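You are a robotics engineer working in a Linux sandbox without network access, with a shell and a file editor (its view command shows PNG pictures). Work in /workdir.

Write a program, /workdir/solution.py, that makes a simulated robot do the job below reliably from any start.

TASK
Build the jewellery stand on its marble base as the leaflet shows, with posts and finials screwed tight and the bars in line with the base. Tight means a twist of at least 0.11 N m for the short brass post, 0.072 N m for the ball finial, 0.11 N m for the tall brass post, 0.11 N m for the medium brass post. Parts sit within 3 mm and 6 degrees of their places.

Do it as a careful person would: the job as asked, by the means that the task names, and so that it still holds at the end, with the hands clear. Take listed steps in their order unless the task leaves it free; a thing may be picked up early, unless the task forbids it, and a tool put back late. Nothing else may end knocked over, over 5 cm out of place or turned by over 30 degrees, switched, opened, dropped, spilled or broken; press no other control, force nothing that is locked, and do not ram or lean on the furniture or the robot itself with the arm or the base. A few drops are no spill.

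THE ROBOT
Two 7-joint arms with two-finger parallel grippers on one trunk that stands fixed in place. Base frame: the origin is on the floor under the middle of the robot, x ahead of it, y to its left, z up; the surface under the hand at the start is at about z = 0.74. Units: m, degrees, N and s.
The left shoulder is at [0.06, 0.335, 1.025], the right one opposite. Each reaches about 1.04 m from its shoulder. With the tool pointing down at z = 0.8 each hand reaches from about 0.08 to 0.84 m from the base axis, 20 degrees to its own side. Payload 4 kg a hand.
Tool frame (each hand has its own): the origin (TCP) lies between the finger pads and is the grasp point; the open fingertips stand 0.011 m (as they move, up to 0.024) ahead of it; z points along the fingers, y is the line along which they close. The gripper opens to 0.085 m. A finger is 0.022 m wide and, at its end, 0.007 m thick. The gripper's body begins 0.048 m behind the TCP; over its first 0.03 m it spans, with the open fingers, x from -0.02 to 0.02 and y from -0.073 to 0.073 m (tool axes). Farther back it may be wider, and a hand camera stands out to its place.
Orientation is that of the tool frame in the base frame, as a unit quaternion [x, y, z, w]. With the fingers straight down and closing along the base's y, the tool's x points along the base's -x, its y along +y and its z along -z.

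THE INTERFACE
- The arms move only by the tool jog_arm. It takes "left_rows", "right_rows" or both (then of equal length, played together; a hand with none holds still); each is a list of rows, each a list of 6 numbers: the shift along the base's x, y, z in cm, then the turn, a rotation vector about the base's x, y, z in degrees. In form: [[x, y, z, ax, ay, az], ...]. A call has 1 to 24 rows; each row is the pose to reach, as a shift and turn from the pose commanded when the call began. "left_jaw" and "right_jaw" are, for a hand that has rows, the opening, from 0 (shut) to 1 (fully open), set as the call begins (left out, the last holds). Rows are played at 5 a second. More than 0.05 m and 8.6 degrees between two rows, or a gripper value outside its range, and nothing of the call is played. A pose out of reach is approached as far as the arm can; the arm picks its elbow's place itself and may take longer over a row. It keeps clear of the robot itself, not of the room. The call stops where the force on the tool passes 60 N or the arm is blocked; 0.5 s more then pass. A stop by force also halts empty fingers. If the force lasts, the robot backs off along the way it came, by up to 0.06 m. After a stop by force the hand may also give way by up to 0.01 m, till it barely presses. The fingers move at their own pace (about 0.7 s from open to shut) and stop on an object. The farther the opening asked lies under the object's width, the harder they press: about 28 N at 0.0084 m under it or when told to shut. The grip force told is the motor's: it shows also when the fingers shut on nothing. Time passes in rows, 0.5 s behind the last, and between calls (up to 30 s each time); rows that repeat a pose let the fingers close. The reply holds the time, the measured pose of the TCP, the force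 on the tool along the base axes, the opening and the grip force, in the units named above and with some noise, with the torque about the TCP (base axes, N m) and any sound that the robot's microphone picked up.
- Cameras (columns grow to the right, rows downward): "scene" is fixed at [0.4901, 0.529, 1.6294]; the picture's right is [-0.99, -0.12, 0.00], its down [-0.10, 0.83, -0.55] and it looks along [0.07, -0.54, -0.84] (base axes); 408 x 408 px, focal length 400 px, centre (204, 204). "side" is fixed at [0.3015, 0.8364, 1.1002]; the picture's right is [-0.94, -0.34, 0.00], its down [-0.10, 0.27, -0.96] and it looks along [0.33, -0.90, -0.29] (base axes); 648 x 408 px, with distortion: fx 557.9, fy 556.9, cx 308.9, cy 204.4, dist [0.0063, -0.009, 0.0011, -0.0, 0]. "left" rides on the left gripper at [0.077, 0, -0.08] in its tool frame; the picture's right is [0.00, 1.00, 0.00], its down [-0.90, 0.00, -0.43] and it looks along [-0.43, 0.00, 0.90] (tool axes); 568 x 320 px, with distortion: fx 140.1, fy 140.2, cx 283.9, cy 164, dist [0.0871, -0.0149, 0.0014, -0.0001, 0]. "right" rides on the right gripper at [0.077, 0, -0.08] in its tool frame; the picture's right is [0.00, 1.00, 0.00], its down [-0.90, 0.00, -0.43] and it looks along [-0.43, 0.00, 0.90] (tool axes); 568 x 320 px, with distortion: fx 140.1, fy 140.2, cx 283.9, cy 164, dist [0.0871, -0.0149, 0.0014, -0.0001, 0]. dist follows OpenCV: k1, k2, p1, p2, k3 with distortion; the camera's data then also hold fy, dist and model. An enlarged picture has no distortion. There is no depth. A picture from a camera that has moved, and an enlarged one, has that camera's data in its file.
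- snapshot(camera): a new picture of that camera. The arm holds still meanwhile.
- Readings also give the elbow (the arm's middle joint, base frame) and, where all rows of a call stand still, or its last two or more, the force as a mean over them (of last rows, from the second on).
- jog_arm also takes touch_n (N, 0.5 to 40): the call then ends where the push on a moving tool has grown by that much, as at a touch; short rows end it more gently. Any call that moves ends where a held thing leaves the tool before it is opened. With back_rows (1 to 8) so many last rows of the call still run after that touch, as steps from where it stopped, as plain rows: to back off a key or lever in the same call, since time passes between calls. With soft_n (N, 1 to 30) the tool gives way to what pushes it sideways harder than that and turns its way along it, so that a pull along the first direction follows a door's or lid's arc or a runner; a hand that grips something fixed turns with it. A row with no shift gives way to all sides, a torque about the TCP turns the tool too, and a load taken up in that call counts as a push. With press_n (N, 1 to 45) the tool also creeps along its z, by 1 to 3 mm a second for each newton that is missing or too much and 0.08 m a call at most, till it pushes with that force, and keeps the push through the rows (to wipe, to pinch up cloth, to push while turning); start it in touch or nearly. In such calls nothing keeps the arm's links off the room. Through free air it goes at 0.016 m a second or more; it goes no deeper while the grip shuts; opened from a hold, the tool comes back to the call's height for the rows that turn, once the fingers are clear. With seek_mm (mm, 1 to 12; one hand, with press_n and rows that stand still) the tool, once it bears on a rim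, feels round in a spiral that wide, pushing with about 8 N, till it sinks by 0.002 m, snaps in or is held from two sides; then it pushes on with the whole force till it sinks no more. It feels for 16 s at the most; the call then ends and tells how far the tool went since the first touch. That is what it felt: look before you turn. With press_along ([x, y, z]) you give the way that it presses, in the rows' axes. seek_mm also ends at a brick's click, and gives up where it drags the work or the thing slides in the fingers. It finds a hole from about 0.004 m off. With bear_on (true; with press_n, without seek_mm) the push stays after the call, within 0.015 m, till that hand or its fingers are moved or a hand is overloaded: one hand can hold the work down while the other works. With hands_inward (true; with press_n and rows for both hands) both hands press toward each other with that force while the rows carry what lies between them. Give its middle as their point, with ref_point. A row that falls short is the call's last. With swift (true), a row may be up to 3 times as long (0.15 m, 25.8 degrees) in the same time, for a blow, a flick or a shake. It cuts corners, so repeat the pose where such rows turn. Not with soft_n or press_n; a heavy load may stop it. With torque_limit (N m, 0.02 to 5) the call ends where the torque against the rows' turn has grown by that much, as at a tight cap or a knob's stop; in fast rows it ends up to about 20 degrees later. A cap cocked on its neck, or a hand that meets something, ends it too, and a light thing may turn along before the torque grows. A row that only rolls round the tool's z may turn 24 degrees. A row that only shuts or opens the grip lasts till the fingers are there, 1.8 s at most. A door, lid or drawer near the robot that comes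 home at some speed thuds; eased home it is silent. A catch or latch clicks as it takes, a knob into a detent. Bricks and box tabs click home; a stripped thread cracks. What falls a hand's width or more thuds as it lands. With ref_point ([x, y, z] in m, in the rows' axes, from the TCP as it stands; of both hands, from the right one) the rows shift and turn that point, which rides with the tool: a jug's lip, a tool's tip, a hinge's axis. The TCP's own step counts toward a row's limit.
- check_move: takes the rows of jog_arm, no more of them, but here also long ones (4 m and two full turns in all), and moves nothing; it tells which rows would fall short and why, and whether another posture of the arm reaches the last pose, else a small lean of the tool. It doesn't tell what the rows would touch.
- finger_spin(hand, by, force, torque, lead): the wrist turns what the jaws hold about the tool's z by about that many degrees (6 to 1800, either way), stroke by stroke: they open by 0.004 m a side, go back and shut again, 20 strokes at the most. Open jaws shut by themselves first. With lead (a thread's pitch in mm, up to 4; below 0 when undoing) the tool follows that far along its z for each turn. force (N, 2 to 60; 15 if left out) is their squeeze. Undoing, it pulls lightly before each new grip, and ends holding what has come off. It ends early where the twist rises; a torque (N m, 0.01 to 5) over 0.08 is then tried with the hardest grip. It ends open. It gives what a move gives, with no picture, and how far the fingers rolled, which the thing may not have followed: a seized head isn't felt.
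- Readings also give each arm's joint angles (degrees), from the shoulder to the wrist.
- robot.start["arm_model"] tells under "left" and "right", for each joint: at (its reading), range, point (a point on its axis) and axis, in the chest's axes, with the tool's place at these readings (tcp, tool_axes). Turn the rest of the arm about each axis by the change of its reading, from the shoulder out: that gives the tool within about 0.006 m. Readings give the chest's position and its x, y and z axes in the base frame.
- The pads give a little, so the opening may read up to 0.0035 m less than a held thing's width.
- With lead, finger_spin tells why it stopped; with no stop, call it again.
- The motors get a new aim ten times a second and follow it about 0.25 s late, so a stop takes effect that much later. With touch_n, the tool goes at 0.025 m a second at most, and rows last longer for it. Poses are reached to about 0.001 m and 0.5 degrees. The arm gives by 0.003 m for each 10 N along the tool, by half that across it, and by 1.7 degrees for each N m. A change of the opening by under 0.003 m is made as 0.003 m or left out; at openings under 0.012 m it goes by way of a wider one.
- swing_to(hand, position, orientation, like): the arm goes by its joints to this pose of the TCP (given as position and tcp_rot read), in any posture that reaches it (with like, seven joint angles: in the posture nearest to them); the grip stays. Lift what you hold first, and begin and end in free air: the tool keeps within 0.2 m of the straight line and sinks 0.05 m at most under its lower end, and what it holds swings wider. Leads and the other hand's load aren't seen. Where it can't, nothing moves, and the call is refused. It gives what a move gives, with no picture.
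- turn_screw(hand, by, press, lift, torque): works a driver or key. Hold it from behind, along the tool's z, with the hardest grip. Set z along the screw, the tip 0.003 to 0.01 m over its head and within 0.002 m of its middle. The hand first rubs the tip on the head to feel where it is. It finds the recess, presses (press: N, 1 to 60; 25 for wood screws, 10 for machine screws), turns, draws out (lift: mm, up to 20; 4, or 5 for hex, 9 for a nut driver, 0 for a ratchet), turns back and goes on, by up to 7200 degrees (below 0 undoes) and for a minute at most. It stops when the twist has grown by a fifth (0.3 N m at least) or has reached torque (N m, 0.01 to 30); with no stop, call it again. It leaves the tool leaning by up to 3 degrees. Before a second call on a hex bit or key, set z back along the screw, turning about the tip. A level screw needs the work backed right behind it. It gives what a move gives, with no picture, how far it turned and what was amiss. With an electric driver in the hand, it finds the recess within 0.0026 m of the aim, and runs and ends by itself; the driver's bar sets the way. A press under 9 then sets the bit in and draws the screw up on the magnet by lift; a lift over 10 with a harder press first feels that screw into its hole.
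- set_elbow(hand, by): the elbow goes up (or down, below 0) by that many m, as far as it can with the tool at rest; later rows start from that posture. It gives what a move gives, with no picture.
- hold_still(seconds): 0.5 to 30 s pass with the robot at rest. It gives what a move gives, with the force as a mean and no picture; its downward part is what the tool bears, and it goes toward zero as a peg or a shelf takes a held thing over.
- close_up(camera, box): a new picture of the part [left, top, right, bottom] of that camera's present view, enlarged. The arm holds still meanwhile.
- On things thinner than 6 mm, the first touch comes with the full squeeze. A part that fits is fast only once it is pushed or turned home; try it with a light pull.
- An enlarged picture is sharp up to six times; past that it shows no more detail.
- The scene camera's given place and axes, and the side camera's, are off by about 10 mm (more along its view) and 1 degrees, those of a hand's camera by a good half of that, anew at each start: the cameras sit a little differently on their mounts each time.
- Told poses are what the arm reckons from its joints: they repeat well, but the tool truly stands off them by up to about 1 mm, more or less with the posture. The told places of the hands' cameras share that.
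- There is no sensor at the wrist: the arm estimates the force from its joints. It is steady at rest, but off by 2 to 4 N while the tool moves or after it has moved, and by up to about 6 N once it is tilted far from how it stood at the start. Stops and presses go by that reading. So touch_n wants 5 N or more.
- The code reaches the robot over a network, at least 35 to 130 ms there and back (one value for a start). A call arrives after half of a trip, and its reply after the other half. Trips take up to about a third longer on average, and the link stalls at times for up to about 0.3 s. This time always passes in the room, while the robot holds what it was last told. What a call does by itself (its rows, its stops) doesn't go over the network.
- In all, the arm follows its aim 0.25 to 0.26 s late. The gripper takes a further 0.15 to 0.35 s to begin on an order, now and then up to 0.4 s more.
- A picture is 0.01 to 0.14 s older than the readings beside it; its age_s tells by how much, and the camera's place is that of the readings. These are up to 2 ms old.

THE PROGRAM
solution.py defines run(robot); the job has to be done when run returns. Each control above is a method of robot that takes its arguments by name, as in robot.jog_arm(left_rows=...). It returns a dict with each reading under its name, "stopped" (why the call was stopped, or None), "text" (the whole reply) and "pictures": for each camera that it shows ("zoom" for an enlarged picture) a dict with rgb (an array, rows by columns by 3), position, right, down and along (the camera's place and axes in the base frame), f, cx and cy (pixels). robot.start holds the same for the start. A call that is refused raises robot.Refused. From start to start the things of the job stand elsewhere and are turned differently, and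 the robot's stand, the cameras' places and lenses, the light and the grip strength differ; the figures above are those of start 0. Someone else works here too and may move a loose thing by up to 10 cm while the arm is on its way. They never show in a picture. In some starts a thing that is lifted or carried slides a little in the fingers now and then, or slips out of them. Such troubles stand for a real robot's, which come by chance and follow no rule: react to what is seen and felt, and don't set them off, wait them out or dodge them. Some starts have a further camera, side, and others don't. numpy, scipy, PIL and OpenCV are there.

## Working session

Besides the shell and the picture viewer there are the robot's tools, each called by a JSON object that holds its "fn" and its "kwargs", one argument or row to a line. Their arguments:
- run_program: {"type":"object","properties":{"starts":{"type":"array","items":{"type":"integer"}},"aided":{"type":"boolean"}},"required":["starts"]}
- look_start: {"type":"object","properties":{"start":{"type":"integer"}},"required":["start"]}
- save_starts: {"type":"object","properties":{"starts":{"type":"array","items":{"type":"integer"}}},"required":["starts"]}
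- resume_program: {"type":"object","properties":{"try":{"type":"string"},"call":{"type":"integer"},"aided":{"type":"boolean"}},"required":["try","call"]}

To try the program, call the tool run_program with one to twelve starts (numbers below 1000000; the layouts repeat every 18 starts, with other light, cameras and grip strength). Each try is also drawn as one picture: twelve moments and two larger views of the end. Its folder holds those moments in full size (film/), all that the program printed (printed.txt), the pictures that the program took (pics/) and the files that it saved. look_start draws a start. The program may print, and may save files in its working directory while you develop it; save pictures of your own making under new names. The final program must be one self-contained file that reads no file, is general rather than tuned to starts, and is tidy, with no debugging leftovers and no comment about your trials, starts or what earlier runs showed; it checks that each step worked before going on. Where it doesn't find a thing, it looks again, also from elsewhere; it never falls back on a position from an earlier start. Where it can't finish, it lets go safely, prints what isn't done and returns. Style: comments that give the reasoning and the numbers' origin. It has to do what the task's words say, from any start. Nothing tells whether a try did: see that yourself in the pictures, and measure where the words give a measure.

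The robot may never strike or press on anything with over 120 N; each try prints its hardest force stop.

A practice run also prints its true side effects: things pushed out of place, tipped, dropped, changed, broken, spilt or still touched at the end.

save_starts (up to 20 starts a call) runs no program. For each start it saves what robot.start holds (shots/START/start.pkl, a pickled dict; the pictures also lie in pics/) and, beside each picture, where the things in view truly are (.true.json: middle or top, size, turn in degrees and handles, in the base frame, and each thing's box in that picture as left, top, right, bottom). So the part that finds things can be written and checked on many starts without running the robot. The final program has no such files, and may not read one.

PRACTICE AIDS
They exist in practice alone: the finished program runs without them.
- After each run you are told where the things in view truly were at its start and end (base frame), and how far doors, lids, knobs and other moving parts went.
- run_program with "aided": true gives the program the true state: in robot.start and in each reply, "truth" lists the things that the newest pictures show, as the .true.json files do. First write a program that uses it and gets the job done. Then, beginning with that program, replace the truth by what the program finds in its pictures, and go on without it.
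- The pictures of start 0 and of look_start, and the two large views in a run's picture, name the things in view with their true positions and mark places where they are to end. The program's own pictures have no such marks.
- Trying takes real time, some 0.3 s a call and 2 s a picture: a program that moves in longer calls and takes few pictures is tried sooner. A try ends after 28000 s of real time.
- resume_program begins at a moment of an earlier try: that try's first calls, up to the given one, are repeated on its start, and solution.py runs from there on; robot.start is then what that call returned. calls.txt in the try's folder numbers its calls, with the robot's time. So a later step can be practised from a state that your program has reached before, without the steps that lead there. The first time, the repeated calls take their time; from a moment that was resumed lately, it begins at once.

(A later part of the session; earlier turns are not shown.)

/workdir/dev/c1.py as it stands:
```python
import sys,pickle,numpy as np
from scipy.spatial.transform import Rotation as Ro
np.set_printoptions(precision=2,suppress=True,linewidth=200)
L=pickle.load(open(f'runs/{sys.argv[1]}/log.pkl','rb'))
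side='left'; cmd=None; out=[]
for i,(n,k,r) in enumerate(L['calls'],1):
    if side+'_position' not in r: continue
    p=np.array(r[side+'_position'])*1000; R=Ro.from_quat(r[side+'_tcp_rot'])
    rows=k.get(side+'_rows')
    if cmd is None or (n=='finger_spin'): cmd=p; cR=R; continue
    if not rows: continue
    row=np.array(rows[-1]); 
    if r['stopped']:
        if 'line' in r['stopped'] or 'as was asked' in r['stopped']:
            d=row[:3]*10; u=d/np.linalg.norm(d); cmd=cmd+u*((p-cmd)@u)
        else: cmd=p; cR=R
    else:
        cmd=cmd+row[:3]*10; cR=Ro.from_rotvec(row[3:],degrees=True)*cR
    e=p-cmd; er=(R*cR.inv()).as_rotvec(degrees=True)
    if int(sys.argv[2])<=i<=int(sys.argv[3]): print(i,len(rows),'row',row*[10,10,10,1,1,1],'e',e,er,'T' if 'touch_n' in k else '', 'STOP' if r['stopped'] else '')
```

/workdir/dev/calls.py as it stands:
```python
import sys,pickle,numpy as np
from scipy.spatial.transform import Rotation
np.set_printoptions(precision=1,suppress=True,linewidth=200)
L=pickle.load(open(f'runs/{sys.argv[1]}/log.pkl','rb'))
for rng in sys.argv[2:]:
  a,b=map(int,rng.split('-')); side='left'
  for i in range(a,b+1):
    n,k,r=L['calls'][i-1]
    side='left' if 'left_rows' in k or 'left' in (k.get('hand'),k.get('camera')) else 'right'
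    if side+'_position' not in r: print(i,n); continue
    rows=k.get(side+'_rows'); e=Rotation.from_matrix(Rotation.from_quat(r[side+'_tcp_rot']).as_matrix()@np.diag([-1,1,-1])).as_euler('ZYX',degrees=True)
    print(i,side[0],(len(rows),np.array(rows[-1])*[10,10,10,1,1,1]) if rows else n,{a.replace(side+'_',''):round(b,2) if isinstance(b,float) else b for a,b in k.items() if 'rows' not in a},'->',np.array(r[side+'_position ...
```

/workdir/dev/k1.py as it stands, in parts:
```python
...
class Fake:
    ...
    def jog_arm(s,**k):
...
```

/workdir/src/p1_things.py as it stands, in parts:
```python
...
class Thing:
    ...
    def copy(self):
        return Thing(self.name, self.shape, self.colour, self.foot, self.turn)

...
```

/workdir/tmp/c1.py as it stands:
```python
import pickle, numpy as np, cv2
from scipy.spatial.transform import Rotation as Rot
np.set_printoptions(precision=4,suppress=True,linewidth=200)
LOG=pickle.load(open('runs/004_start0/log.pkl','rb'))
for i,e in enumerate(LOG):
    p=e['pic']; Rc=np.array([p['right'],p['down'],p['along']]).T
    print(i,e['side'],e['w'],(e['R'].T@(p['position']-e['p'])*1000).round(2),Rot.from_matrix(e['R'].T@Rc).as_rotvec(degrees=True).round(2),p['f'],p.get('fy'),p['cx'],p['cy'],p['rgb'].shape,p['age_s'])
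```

```bash
cd /workdir && python dev/calls.py 020_start21 259-315 | cut -c1-200; python dev/c1.py 020_start21 205 228;  python dev/c1.py 020_start21 270 280
```

```text
259 close_up
260 l (1, array([-1.7, -1. , -2.8, -0.1, -0.1,  0.3])) {} -> [461.8 150.7 863.7] [-179.9    0.2    0.2] F [ 0.7  2.  -0.6] w 0.0265 0.0  j7 
261 l (2, array([  0.5,  -0. , -59.3,   0.2,   0.2,  -0.1])) {'touch_n': 6} -> [462.6 150.9 804.2] [-180.    -0.2   -0.1] F [ 0.5  0.6 -1. ] w 0.0265 0.0  j7 
262 l (1, array([-0.3, -0.2, -3.8, -0.1, -0.2, -0. ])) {} -> [462.7 150.6 800.2] [-180.    -0.2   -0.1] F [ 1.1  0.8 -0.2] w 0.0265 0.0  j7 
263 l (1, array([0, 0, 0, 0, 0, 0])) {'jaw': 0.0} -> [462.6 150.7 800.1] [-179.9    0.2    0.2] F [ 0.6  1.1 -0.5] w 0.016 37.7  j7 
264 close_up
265 l (3, array([-0.3, -0. , 30.3,  0.2,  0.2, -0.1])) {} -> [461.2 150.5 831.1] [-179.9   -0.2   -0.1] F [ 0.1  0.6 -2.1] w 0.016 37.8  j7 
266 l (5, array([183.5, -13.4,  20.2,  -0.2,  -0.4, -30.1])) {} -> [645.5 137.6 850.5] [149.7   0.4   0. ] F [-0.3  2.6  0. ] w 0.016 37.6  j7 
267 close_up
268 l (4, array([16.7, 64.8,  0.8,  0.1,  0.1, 30.3])) {} -> [661.7 202.3 851.7] [180.    0.   -0.1] F [ 0.1  0.8 -2. ] w 0.016 37.7  j7 
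269 close_up
270 l (1, array([ -2.1, -35.3,  -0.3,  -0.1,  -0.2,  -0. ])) {} -> [660.8 168.  851.3] [180.    0.1  -0.2] F [ 0.   1.8 -1.9] w 0.016 38.0  j7 
271 close_up
272 l (1, array([-1.2, -1. , -9.9, -0.2, -0.1, -0. ])) {} -> [659.  165.8 842. ] [179.9   0.6   0.3] F [ 0.6  1.1 -1.1] w 0.016 37.8  j7 
273 l (1, array([  0.6,   1.2, -12.9,   0.3,   0.3,   0.1])) {'touch_n': 6} -> [658.7 166.3 837.2] [179.9   0.5   0.3] F [ 0.1  1.8 -0.4] w 0.016 37.9 stopped in row 1 (left h j7 
274 l (1, array([ 0.9,  0.7, -8.1,  0.3,  0.2,  0.1])) {'touch_n': 6} -> [659.  168.3 833. ] [-179.7    0.1   -0.1] F [ 1.5  2.5 -6.4] w 0.0155 37.7 stopped in row 1 (left h j7 
275 l (6, array([ -0.4,  -0.1,   0. ,  -0.2,  -0.1, -45.3])) {} -> [658.9 168.4 832.9] [135.1   0.2   0.2] F [ 2.   5.  -6.4] w 0.0155 38.1  j7 
276 l (1, array([ 0.,  0.,  4.,  0., -0.,  0.])) {'touch_n': 6} -> [658.8 168.4 832.9] [135.1   0.2   0.2] F [  3.4   4.5 -10.9] w 0.0155 37.8  j7 
277 l (1, array([ 0.1,  0. ,  0. ,  0. , -0. ,  0. ])) {} -> [658.8 168.4 832.9] [135.1   0.2   0.2] F [  3.3   4.4 -10.6] w 0.0155 37.6  j7 
278 l (1, array([0, 0, 0, 0, 0, 0])) {'jaw': 0.31} -> [658.8 168.3 833.1] [135.1   0.2   0.2] F [ 0.7  1.5 -0.4] w 0.0265 0.2  j7 
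279 l (4, array([ 0. ,  0. , 63.7,  0. , -0. ,  0. ])) {} -> [658.9 166.5 902.6] [134.6   0.4   0.2] F [-0.8  1.6 -1.4] w 0.0265 0.0  j7 
280 l (1, array([-0.1,  1.8, -5.8,  0.2,  0.2,  0.5])) {} -> [658.8 168.1 897.2] [135.1   0.1   0.3] F [-0.9  1.3 -1.6] w 0.0265 0.1  j7 
281 l (4, array([15.5, 58. ,  0. , -0. , -0. , 30. ])) {} -> [674.4 226.3 896.8] [165.3   0.    0.3] F [ 0.2  1.1 -1.1] w 0.0265 0.0  j7 
282 close_up
283 l (4, array([-15.6, -58.2,   0.4,  -0. ,  -0.1, -30.2])) {} -> [658.4 168.6 896.9] [135.1   0.2   0.2] F [-0.4  0.9 -1.2] w 0.0265 0.0  j7 
284 close_up
285 l (1, array([0, 0, 0, 0, 0, 0])) {'jaw': 0.31} -> [658.3 168.3 897.5] [135.1   0.3   0.2] F [-0.3  0.7 -1.1] w 0.0265 0.1  j7 
286 l (18, array([ 59.5,   9.6,  -1.6,   0.1,   0.5, 144.9])) {} -> [718.  178.8 895.9] [-80.    0.1   0.1] F [ 0.   1.2 -0.2] w 0.0265 0.0  j7 
287 close_up
288 l (4, array([-59.3, -11.4,   0. ,  -0.1,   0. ,  30. ])) {} -> [659.  167.1 896.2] [-49.8  -0.5   0.1] F [-0.6  2.3 -0.6] w 0.0265 0.1  j7 
289 close_up
290 l (1, array([-0.1,  1.5,  0.4,  0.3,  0.4, -0.2])) {} -> [658.9 168.6 895.8] [-50.1   0.3  -0.1] F [0.  1.1 0.1] w 0.0265 0.1  j7 
291 l (2, array([ -0. ,   0. , -58.8,  -0.1,  -0.3,   0.1])) {'touch_n': 6} -> [658.2 168.2 837.5] [-50.1   0.3  -0.1] F [0.2 1.5 0.4] w 0.0265 0.1  j7 
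292 l (1, array([ 0.7,  0.4, -4.5, -0.1, -0.3,  0.1])) {} -> [659.4 168.7 833.1] [-50.1  -0.3  -0. ] F [ 0.5  2.1 -0.7] w 0.0265 0.1  j7 
293 l (1, array([0, 0, 0, 0, 0, 0])) {'jaw': 0.0} -> [659.  168.3 833.1] [-50.1  -0.3  -0.1] F [-1.   0.7 -0.8] w 0.016 37.5  j7 
294 l (12, array([  -0. ,   -0. ,   -0.8,    0.5,   -1.4, -270. ])) {} -> [658.7 168.9 832.3] [39.8 -0.   0.1] F [-4.5  0.7 -0.5] w 0.016 37.8  j7 
295 l (1, array([0, 0, 0, 0, 0, 0])) {'jaw': 0.31} -> [659.1 169.  832.5] [39.5 -0.1 -0. ] F [-0.1  1.2 -0.6] w 0.0265 0.2  j7 
296 l (11, array([  0. ,   0. ,   0. ,  -0.5,  -0.2, 262.5])) {} -> [659.9 168.7 832.5] [-57.6   0.3   0.1] F [-0.2  1.3  0. ] w 0.0265 0.0  j7 
297 l (1, array([-1. , -0.1, -0.2, -0.3, -0.1,  7.6])) {} -> [658.7 168.4 831.4] [-49.8  -0.4  -0.2] F [ 0.4  0.9 -0.7] w 0.0265 0.1  j7 
298 l (1, array([0, 0, 0, 0, 0, 0])) {'jaw': 0.0} -> [658.8 168.6 831.5] [-49.8  -0.4  -0.2] F [ 0.8  1.2 -0.6] w 0.016 38.1  j7 
299 l (12, array([  -0. ,   -0. ,   -0.8,    0.3,   -1.9, -270. ])) {} -> [658.4 168.6 830.8] [40.   0.5 -0.1] F [-0.7  0.4  0.1] w 0.016 38.3  j7 
300 l (1, array([0, 0, 0, 0, 0, 0])) {'jaw': 0.31} -> [658.5 168.7 831. ] [40.1  0.5 -0.1] F [-0.3  1.6 -0.1] w 0.0265 0.1  j7 
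301 l (11, array([  0. ,   0. ,   0. ,   1.6,   1.7, 261.9])) {} -> [658.7 168.  830.8] [-58.2  -0.3  -0.8] F [0.  1.3 0.8] w 0.0265 0.1  j7 
302 l (2, array([ 0.2,  0.6,  0.7,  0.7, -0.4,  8.2])) {} -> [658.6 169.3 832. ] [-50.2  -0.    0.3] F [ 0.1  0.9 -0.1] w 0.0265 0.0  j7 
303 l (1, array([0, 0, 0, 0, 0, 0])) {'jaw': 0.0} -> [658.1 169.  832.1] [-50.2  -0.    0.3] F [-1.7 -0.4 -0.1] w 0.016 37.8  j7 
304 l (12, array([  -0. ,   -0. ,   -0.8,    0.9,    0.7, -270. ])) {} -> [657.4 167.6 830.9] [39.6 -0.2 -0.2] F [-2.9 -3.1  0.1] w 0.016 37.7  j7 
305 l (1, array([0, 0, 0, 0, 0, 0])) {'jaw': 0.31} -> [657.4 167.7 831. ] [39.4 -0.2 -0.2] F [0.3 0.  0.1] w 0.0265 0.0  j7 
306 l (11, array([  0. ,   0. ,   0. ,  -1.2,   0.1, 262.6])) {} -> [658.8 168.7 831.3] [-57.3   0.    0.3] F [ 1.2  1.  -0.5] w 0.0265 0.1  j7 
307 l (1, array([ 0.1, -0.1, -0.5, -0.2,  0.2,  7.3])) {} -> [659.4 169.2 830.6] [-50.1  -0.2  -0.2] F [0.7 0.8 0. ] w 0.0265 0.0  j7 
308 l (1, array([0, 0, 0, 0, 0, 0])) {'jaw': 0.0} -> [658.4 169.1 830.4] [-49.9  -0.2  -0.2] F [-1.4 -0.1  0. ] w 0.016 38.0  j7 
309 l (12, array([  -0. ,   -0. ,   -0.8,    0. ,   -1.2, -270. ])) {} -> [660.2 170.1 829.9] [40.1  0.  -0.1] F [ 2.2  0.8 -0.7] w 0.0155 37.2  j7 
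310 l (1, array([0, 0, 0, 0, 0, 0])) {'jaw': 0.31} -> [658.6 168.6 829.7] [40.   0.1 -0.1] F [0.6 1.2 0. ] w 0.0265 0.1  j7 
311 l (11, array([  0. ,   0. ,   0. ,   0.3,   0.7, 262. ])) {} -> [659.2 168.9 829.8] [-57.9  -0.2  -0. ] F [ 0.6  1.5 -0.5] w 0.0265 0.0  j7 
312 l (1, array([-0.3, -0.3,  0.2,  0.2,  0.1,  7.9])) {} -> [658.5 168.6 830. ] [-50.4  -0.2  -0.1] F [ 1.1  1.4 -0.3] w 0.0265 0.0  j7 
313 l finger_spin {'hand': 'left', 'by': 40, 'lead': 1.0, 'torque': 0.14} -> [658.5 168.9 829.9] [-50.8  -0.   -0.1] F [1.1 0.4 0.5] w 0.0244 0.0 the twist at the wrist r j7 
314 l (1, array([ 0. , -0.3,  0.1, -0. , -0.1,  0.4])) {} -> [658.6 168.8 829.9] [-50.8  -0.   -0.1] F [1.  0.3 0.4] w 0.0244 0.0  j7 
315 l (4, array([ 0.3, -0.2, 63.7,  0.1, -0. ,  0.8])) {} -> [658.5 168.6 893.9] [-49.8  -0.1   0. ] F [-0.1  1.9 -0.9] w 0.0244 0.1  j7 
206 3 row [ 0.18 -0.07 30.22 -0.06  0.39 -0.06] e [ 0.24  0.21 -0.89] [0.11 0.13 0.1 ]  
207 1 row [ 0.    0.   17.09 -0.   -0.   -0.  ] e [ 0.54 -0.09 -0.38] [0.11 0.13 0.1 ]  
208 4 row [-139.4     0.3    -0.51   -0.     -0.     -0.  ] e [ 0.84 -0.29 -0.67] [0.11 0.13 0.1 ]  
209 4 row [  -0.3  -159.43    0.29   -0.18   -0.38  -30.02] e [ 0.34  0.75 -0.56] [ 0.31 -0.1   0.19]  
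210 4 row [122.31  -1.03  -0.11  -0.15   0.16  -0.09] e [-0.08 -0.32  0.95] [ 0.12 -0.12 -0.13]  
211 1 row [ 0.41  1.07 -1.51  0.18  0.02  0.32] e [ 0.21 -0.48 -0.34] [-0.06 -0.11  0.03]  
213 4 row [-47.79 -21.48   1.29   0.18   0.04  29.84] e [ 0.3  -0.1   0.47] [ 0.33 -0.01 -0.44]  
215 1 row [-12.86  20.94  -0.45  -0.33  -0.11   0.47] e [-0.03 -0.94  0.43] [-0.18  0.08 -0.16]  
217 1 row [ 0.34  0.84 -9.95  0.52 -0.1  -0.28] e [ 0.53 -0.89 -0.22] [0.22 0.18 0.15]  
218 1 row [ -0.56  -0.06 -11.93  -0.4   -0.09  -0.3 ] e [-0.67 -0.96  0.04] [-0.24  0.02 -0.43] T STOP
219 1 row [ 0.94  0.04 -5.83  0.05  0.06  0.27] e [-0.55 -0.96 -0.1 ] [-0.27  0.18 -0.54] T STOP
220 1 row [ 0.    0.   16.74  0.   -0.   -0.  ] e [2.25 1.04 3.46] [-0.21 -0.38 -0.25]  
221 1 row [-2.8  -2.   -3.56 -0.06  0.56 -0.28] e [ 0.55 -0.06 -0.18] [-0.19  0.14 -0.12]  
222 1 row [ 0.  0. 10. -0.  0.  0.] e [ 0.55 -0.56 -1.88] [-0.34  0.1  -0.12] T 
223 5 row [-197.28  -15.38    0.      0.22   -0.57    0.06] e [ 1.13  0.23 -0.48] [-0.09 -0.13 -0.13]  
224 1 row [-0.58 -0.78 -1.4  -0.25  0.23  0.01] e [-0.29 -0.49 -1.28] [-0.35 -0.07 -0.07]  
225 1 row [  1.42   0.72 -27.26   0.25  -0.06  -0.06] e [ 0.09 -0.1  -1.12] [0.13 0.1  0.06]  
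226 1 row [ -0.38  -0.38 -33.16  -0.47  -0.17  -0.13] e [ 0.3   0.52 -0.01] [-0.49 -0.09 -0.42] T STOP
227 1 row [0 0 0 0 0 0] e [-0.3  -0.18  0.09] [-0.54 -0.19 -0.52]  
228 4 row [ 0.    0.   64.78  0.    0.    0.  ] e [-0.1  -0.98  0.41] [-0.54 -0.19 -0.52]  
270 1 row [ -2.13 -35.26  -0.34  -0.11  -0.23  -0.  ] e [ 1.01  0.91 -0.24] [ 0.48  0.77 -0.37]  
272 1 row [-1.23 -0.96 -9.94 -0.23 -0.11 -0.  ] e [ 0.45 -0.33  0.39] [ 0.14  0.42 -0.49]  
273 1 row [  0.57   1.24 -12.86   0.34   0.34   0.12] e [-0.04 -0.26 -0.03] [ 0.14  0.54 -0.49] T STOP
274 1 row [ 0.87  0.74 -8.06  0.34  0.23  0.12] e [-0.21  1.35  0.1 ] [ 0.59  0.89 -0.03] T STOP
275 6 row [ -0.35  -0.07   0.    -0.15  -0.06 -45.34] e [0.04 1.52 0.  ] [0.95 0.35 0.05]  
276 1 row [ 0.  0.  4.  0. -0.  0.] e [-0.06  1.52 -4.  ] [0.95 0.35 0.05] T 
277 1 row [ 0.1  0.   0.   0.  -0.   0. ] e [-0.16  1.52 -4.  ] [0.95 0.35 0.05]  
278 1 row [0 0 0 0 0 0] e [-0.16  1.42 -3.8 ] [0.95 0.35 0.05]  
279 4 row [ 0.    0.   63.74  0.   -0.    0.  ] e [-0.06 -0.38  1.96] [ 0.76  0.17 -0.42]  
280 1 row [-0.1   1.8  -5.76  0.19  0.17  0.47] e [-0.06 -0.58  2.32] [ 0.69  0.33 -0.42]  
```

```bash
cd /workdir && cat runs/020_start21/calls.txt | sed -n 214,223p | cut -c1-400; ls runs/020_start21 runs/020_start21/film; python - <<'E'
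import pickle
L=pickle.load(open('/workdir/runs/020_start21/log.pkl','rb'))
for i in range(214,223):
    n,k,r=L['calls'][i-1]
    print(i,n,r.get('t'),r.get('left_moment'),[ (t['name'],t['centre'],t['tilt'],t['foot_top_z']) for t in (r.get('truth') or []) if 'short' in t['name']])
E
```

```text
214 299.6 s close_up
215 300.4 s jog_arm
216 300.5 s close_up
217 301.3 s jog_arm
218 302.6 s jog_arm
219 303.6 s jog_arm
220 304.4 s jog_arm
221 305.1 s jog_arm
222 306.8 s jog_arm
223 309.1 s jog_arm
runs/020_start21:
calls.txt
film
film.png
log.pkl
pics
printed.txt
solution.py

runs/020_start21/film:
00_0s.png
01_18s.png
02_48s.png
03_67s.png
04_110s.png
05_139s.png
06_166s.png
07_206s.png
08_271s.png
09_320s.png
10_418s.png
11_489s.png
214 close_up None None [('short brass post', [0.676, 0.147, 0.833], 0, [0.792, 0.874])]
215 jog_arm 300.4 [-0.16, -0.02, 0.37] [('short brass post', [0.662, 0.167, 0.833], 0, [0.792, 0.873])]
216 close_up None None [('short brass post', [0.663, 0.167, 0.833], 0, [0.792, 0.873])]
217 jog_arm 301.3 [-0.19, 0.17, 0.29] [('short brass post', [0.663, 0.168, 0.82], 1, [0.779, 0.86])]
218 jog_arm 302.6 [-0.27, 0.12, 0.21] [('short brass post', [0.662, 0.167, 0.813], 0, [0.773, 0.854])]
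219 jog_arm 303.6 [-0.19, 0.01, 0.25] [('short brass post', [0.662, 0.167, 0.813], 0, [0.773, 0.854])]
220 jog_arm 304.4 [-0.14, 0.17, -0.01] [('short brass post', [0.665, 0.169, 0.834], 1, [0.793, 0.874])]
221 jog_arm 305.1 [-0.29, 0.25, -0.05] [('short brass post', [0.66, 0.166, 0.827], 1, [0.786, 0.867])]
222 jog_arm 306.8 [-0.39, 0.29, 0.03] [('short brass post', [0.66, 0.166, 0.835], 1, [0.794, 0.876])]
```

```bash
cd /workdir && python - <<'E'
import pickle
L=pickle.load(open('/workdir/runs/020_start21/log.pkl','rb'))
for i in range(273,281):
    n,k,r=L['calls'][i-1]
    print(i,n,r.get('t'),r['left_position'],r['left_force'],r.get('left_joint angles'),[a for a in r if not a.startswith(('left_','right_','chest'))],[ (t['centre'],t['tilt'],t['foot_top_z']) for t in (r.get('truth') or []) if 'short' in t['name']])
E
grep -n "pull\|PULL" -r runs/00[6-9]*/printed.txt runs/01[0-6]*/printed.txt | cut -c1-220 | head -20
```

```text
273 jog_arm 395.4 [0.6587, 0.1663, 0.8372] [0.1, 1.8, -0.4] [28.5, 54.4, 30.0, 63.8, -26.3, 67.5, 0.7] ['stopped', 't', "left joints allow a turn about the tool's z of", 'stopped in row 1 (left hand)', 'truth'] [([0.66, 0.166, 0.817], 0, [0.777, 0.858])]
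274 jog_arm 396.5 [0.659, 0.1683, 0.833] [1.5, 2.5, -6.4] [28.3, 55.0, 30.0, 63.3, -26.2, 67.8, 0.2] ['stopped', 't', "left joints allow a turn about the tool's z of", 'stopped in row 1 (left hand)', 'truth'] [([0.66, 0.168, 0.813], 0, [0.773, 0.854])]
275 jog_arm 398.2 [0.6589, 0.1684, 0.8329] [2.0, 5.0, -6.4] [23.2, 53.5, 18.6, 63.1, -16.6, 65.7, 40.0] ['stopped', 't', "left joints allow a turn about the tool's z of", 'truth'] [([0.66, 0.168, 0.813], 0, [0.773, 0.854])]
276 jog_arm 399.0 [0.6588, 0.1684, 0.8329] [3.4, 4.5, -10.9] [23.2, 53.5, 18.6, 63.1, -16.6, 65.7, 39.9] ['stopped', 't', "left joints allow a turn about the tool's z of", 'truth'] [([0.66, 0.168, 0.813], 0, [0.773, 0.854])]
277 jog_arm 399.8 [0.6588, 0.1684, 0.8329] [3.3, 4.4, -10.6] [23.2, 53.5, 18.6, 63.1, -16.6, 65.7, 39.9] ['stopped', 't', "left joints allow a turn about the tool's z of", 'truth'] [([0.66, 0.168, 0.813], 0, [0.773, 0.854])]
278 jog_arm 401.3 [0.6588, 0.1683, 0.8331] [0.7, 1.5, -0.4] [23.2, 53.5, 18.5, 63.1, -16.6, 65.7, 39.9] ['stopped', 't', "left joints allow a turn about the tool's z of", 'truth'] [([0.66, 0.168, 0.813], 0, [0.773, 0.854])]
279 jog_arm 402.7 [0.6589, 0.1665, 0.9026] [-0.8, 1.6, -1.4] [22.9, 49.4, 18.5, 58.1, -15.0, 74.3, 38.9] ['stopped', 't', "left joints allow a turn about the tool's z of", 'truth'] [([0.66, 0.168, 0.813], 0, [0.773, 0.854])]
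280 jog_arm 403.4 [0.6588, 0.1681, 0.8972] [-0.9, 1.3, -1.6] [22.8, 49.9, 18.6, 57.9, -15.0, 74.3, 38.5] ['stopped', 't', "left joints allow a turn about the tool's z of", 'truth'] [([0.66, 0.168, 0.813], 0, [0.773, 0.854])]
runs/015_start0/printed.txt:17:pull t 647.0 p [0.6128 0.011  0.9479] rot [  -0.2   -0.  -160.2] w 0.0212 ff 27.6 F [ 2.3  0.1 -4. ] M [-0.2, 0.38, -0.16] j7 -62.7 stop None
runs/015_start0/printed.txt:18:pull t 647.8 p [0.6128 0.011  0.9479] rot [  -0.2   -0.  -160.2] w 0.0212 ff 27.7 F [ 2.1  0.3 -9.3] M [-0.21, 0.38, -0.16] j7 -62.7 stop None
runs/015_start0/printed.txt:19:pull t 648.5 p [0.6129 0.011  0.9479] rot [  -0.3   -0.  -160.2] w 0.0212 ff 27.9 F [  1.8   0.4 -14. ] M [-0.19, 0.4, -0.14] j7 -62.6 stop None
runs/015_start0/printed.txt:20:pull t 649.3 p [0.6129 0.011  0.9479] rot [  -0.5    0.2 -160.2] w 0.0212 ff 28.6 F [  1.7   0.5 -16.7] M [-0.17, 0.41, -0.14] j7 -62.6 stop None
runs/015_start0/printed.txt:21:pull t 650.1 p [0.6128 0.011  0.948 ] rot [  -0.7    0.3 -160.2] w 0.0212 ff 28.1 F [  2.    0.2 -17.3] M [-0.16, 0.4, -0.15] j7 -62.5 stop None
runs/015_start0/printed.txt:22:pull t 650.8 p [0.6125 0.011  0.9483] rot [  -0.8    0.3 -160.2] w 0.0212 ff 27.7 F [  1.3  -0.2 -17.6] M [-0.08, 0.25, -0.14] j7 -62.4 stop None
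runs/015_start0/printed.txt:23:pull t 651.6 p [0.6119 0.0109 0.9488] rot [  -1.1    0.3 -160.2] w 0.0212 ff 27.8 F [  0.8  -0.5 -17.3] M [-0.19, 0.16, -0.15] j7 -62.4 stop None
runs/016_start0/printed.txt:14:   pull [ 3.5 -0.1 11.9] [ 0.   0.9 -1.7] 
runs/016_start0/printed.txt:18:   pull [ 0.5  2.7 11.8] [ 0.7  2.6 -0.8] 
runs/016_start0/printed.txt:22:   pull [ 1.9 -0.3  2.9] [ 1.1  0.6 -0.5] 
runs/016_start0/printed.txt:26:   pull [0.4 1.5 3.3] [ 0.4  1.6 -1.5] 
runs/016_start0/printed.txt:30:   pull [-1.9 -0.1 11.6] [ 0.3  0.4 -0.3] 
runs/016_start0/printed.txt:34:   pull [-0.1 -1.3  0.8] [ 3.2  3.  -1.3] 
runs/016_start0/printed.txt:38:   pull [ 1.1 -0.8  3.5] [-0.1  1.8 -0.5] 
runs/016_start0/printed.txt:42:   pull [0.3 0.1 1.9] [ 0.6  1.6 -0.8] 
runs/016_start0/printed.txt:45:   pull [ 0.  -0.7  7.7] [ 1.   1.5 -0.7] 
```

```bash
cd /workdir && grep -h -i "commanded\|reach\|fell short" runs/*/printed.txt | sed 's/[0-9.-]\+//g' | cut -c1-260 | sort | uniq -c | sort -rn | head -20
```

```text
      7 [   ]     jog_arm stopped in row  (left hand): the force on the tool changed by as much as was asked; the commanded pose now lies on the row's line, as far along as the tool got
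      2 turned t  p [  ] rot [      ] w  ff  F [  ] M [, , ] j  stop stopped in row  (left hand): the torque grew by the amount asked; the commanded pose is now the measured one
      2 stopped in row  (left hand): the force on the tool changed by as much as was asked; the commanded pose now lies on the row's line, as far along as the tool got
      1 up t  p [  ] rot [    ] w  ff  F [   ] M [, , ] j  stop stopped in row  (left hand): the force on the tool changed by as much as was asked; the commanded pose now lies on the row's line, as far along as the tool got
      1 tl  t  p [  ] rot [      ] w  ff  F [    ] M [, , ] j  stop stopped in row  (left hand): the torque grew by the amount asked; the commanded pose is now the measured one
      1 tl  t  p [   ] rot [     ] w  ff  F [    ] M [, , ] j  stop stopped in row  (left hand): the torque grew by the amount asked; the commanded pose is now the measured one
      1 the left tool went since the first touch: [, , ] | stopped in row  (left hand): it sank and bears again, or is held from two sides; the commanded pose is now the measured one
      1 the left hand fell short: out of reach; looking again
      1 stopped in row  (left hand): the held thing left the tool; the commanded pose is now the measured one
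      1 seek t  p [   ] rot [     ] w  ff  F [  ] M [, , ] j  stop stopped in row  (left hand): it sank and bears again, or is held from two sides; the commanded pose is now the measured one
      1 seek t  p [   ] rot [      ] w  ff  F [   ] M [, , ] j  stop stopped in row  (right hand): it sank and bears again, or is held from two sides; the commanded pose is now the measured one
      1 down t  p [  ] rot [    ] w  ff  F [    ] M [, , ] j  stop stopped in row  (left hand): the force on the tool changed by as much as was asked; the commanded pose now lies on the row's line, as far along as the tool got
      1 down t  p [  ] rot [     ] w  ff  F [    ] M [, , ] j  stop stopped in row  (right hand): the force on the tool changed by as much as was asked; the commanded pose now lies on the row's line, as far along as the tool got
      1 down t  p [  ] rot [      ] w  ff  F [  ] M [, , ] j  stop stopped in row  (right hand): the force on the tool changed by as much as was asked; the commanded pose now lies on the row's line, as far along as the tool got
      1 down t  p [  ] rot [        ] w  ff  F [  ] M [, , ] j  stop stopped in row  (left hand): the force on the tool changed by as much as was asked; the commanded pose now lies on the row's line, as far along as the tool got
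      1 down t  p [   ] rot [      ] w  ff  F [    ] M [, , ] j  stop stopped in row  (left hand): the force on the tool changed by as much as was asked; the commanded pose now lies on the row's line, as far along as the tool got
      1 down t  p [    ] rot [   ] w  ff  F [   ] M [, , ] j  stop stopped in row  (right hand): the force on the tool changed by as much as was asked; the commanded pose now lies on the row's line, as far along as the tool got
      1 down t  p [    ] rot [    ] w  ff  F [    ] M [, , ] j  stop stopped in row  (left hand): the force on the tool changed by as much as was asked; the commanded pose now lies on the row's line, as far along as the tool got
      1 down t  p [    ] rot [     ] w  ff  F [    ] M [, , ] j  stop stopped in row  (right hand): the force on the tool changed by as much as was asked; the commanded pose now lies on the row's line, as far along as the tool got
      1 down t  p [    ] rot [        ] w  ff  F [    ] M [, , ] j  stop stopped in row  (right hand): the force on the tool changed by as much as was asked; the commanded pose now lies on the row's line, as far along as the tool got
```

```bash
cd /workdir && cat > solution.py <<'E'
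import numpy as np
np.set_printoptions(precision=2,suppress=True,linewidth=200)
def run(robot):
    rng=np.random.default_rng(0)
    r=robot.start; cmd=np.array(r['left_position'])*1000
    def to(p,rep=1,**k):
        nonlocal cmd
        d=(p-cmd)/10; n=int(np.linalg.norm(d)//4)+1
        rows=[list(d*(i+1)/n)+[0,0,0] for i in range(n)]; rows+=[rows[-1]]*(rep-1)
        r=robot.jog_arm(left_rows=rows,**k); cmd=p.copy(); return np.array(r['left_position'])*1000-p,r
    c=np.array([620,150,950.]); to(c)
    for name,rep,k,size in (('plain',1,{},10),('rep4',4,{},10),('touch',1,dict(touch_n=8),10),('small',1,{},1.5)):
        E=np.array([to(c+size*rng.normal(size=3),rep,**k)[0] for _ in range(14)]); print(name,E.mean(0),E.std(0))
    to(c)
    E=np.array([to(c-[0,0,2*i])[0] for i in range(1,12)]); print('down2',E.T)
    e,r=to(np.array([1000,300,900.])); print(e,r['stopped'],[l for l in r['text'].split('\n') if not l.startswith(('left_','right_','chest'))])
    e,r=to(np.array([1000,300,900.])-[300,0,0]); print(e,r['stopped'])
E
```

```text
(no output)
```

{"fn": "run_program", "kwargs": {
  "starts": [21]
}}

```text
start 21: the program ran to its end; ended at 77 s after 71 calls; force stops 0; side effects: none; picture: runs/021_start21/film.png
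truly, at the start (base frame, m): brass collar middle [0.577, 0.39, 0.75], turned -91.0 degrees; walnut bar middle [0.558, -0.22, 0.761], turned -90.0 degrees; brass collar middle [0.576, 0.33, 0.75], turned -91.0 degrees; walnut bar middle [0.605, -0.22, 0.761], turned -90.0 degrees; brass collar middle [0.575, 0.27, 0.75], turned -91.0 degrees; walnut bar middle [0.652, -0.22, 0.761], turned -90.0 degrees; ring cone middle [0.704, -0.28, 0.773], turned -90.0 degrees; ring cone middle [0.704, -0.16, 0.773], turned -90.0 degrees; ring cone middle [0.704, -0.22, 0.773], turned -90.0 degrees; trinket pot middle [0.775, -0.265, 0.758], turned -90.0 degrees; trinket pot lid middle [0.775, -0.175, 0.758], turned -90.0 degrees; short brass post middle [0.741, 0.327, 0.785], turned -91.0 degrees; ball finial middle [0.657, 0.389, 0.757], turned -91.0 degrees; tall brass post middle [0.739, 0.267, 0.82], turned -91.0 degrees; ball finial middle [0.656, 0.329, 0.757], turned -91.0 degrees; medium brass post middle [0.742, 0.387, 0.803], turned -91.0 degrees
truly, at the end (base frame, m): brass collar middle [0.577, 0.39, 0.75], turned -91.0 degrees; walnut bar middle [0.558, -0.22, 0.761], turned -90.0 degrees; brass collar middle [0.576, 0.33, 0.75], turned -91.0 degrees; walnut bar middle [0.605, -0.22, 0.761], turned -90.0 degrees; brass collar middle [0.575, 0.27, 0.75], turned -91.0 degrees; walnut bar middle [0.652, -0.22, 0.761], turned -90.0 degrees; ring cone middle [0.704, -0.28, 0.773], turned -90.0 degrees; ring cone middle [0.704, -0.16, 0.773], turned -90.0 degrees; ring cone middle [0.704, -0.22, 0.773], turned -90.0 degrees; trinket pot middle [0.775, -0.265, 0.758], turned -90.0 degrees; trinket pot lid middle [0.775, -0.175, 0.758], turned -90.0 degrees;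 short brass post middle [0.741, 0.327, 0.785], turned -91.0 degrees; ball finial middle [0.657, 0.389, 0.757], turned -91.0 degrees; tall brass post middle [0.739, 0.267, 0.82], turned -91.0 degrees; ball finial middle [0.656, 0.329, 0.757], turned -91.0 degrees; medium brass post middle [0.742, 0.387, 0.803], turned -91.0 degrees
plain [ 0.04 -0.15 -0.18] [0.25 0.39 0.43]
rep4 [ 0.01 -0.11 -0.18] [0.26 0.27 0.24]
touch [ 0.04 -0.02 -0.1 ] [0.25 0.25 0.39]
small [ 0.16 -0.33 -0.34] [0.19 0.3  0.27]
down2 [[ 0.  -0.1  0.  -0.1 -0.3  0.  -0.2  0.  -0.2 -0.2 -0.2]
 [ 0.1  0.1  0.  -0.1 -0.2  0.1  0.   0.  -0.3  0.1  0. ]
 [-0.8 -0.2 -0.3 -0.5 -1.3  0.1 -0.3 -0.4 -1.1  0.3 -0.2]]
[-265.8 -104.8   19.1] None ['t: 74.2', 'left hand out of reach, approached as far as the arm can: row 4 (row 4: joint 7 at its end (1 is at the shoulder); short by 0.026 m and 0.0 degrees)', "left joints allow a turn about the tool's z of: [350.0, 0.0]"]
[-266.6 -104.2   18.9] None
```

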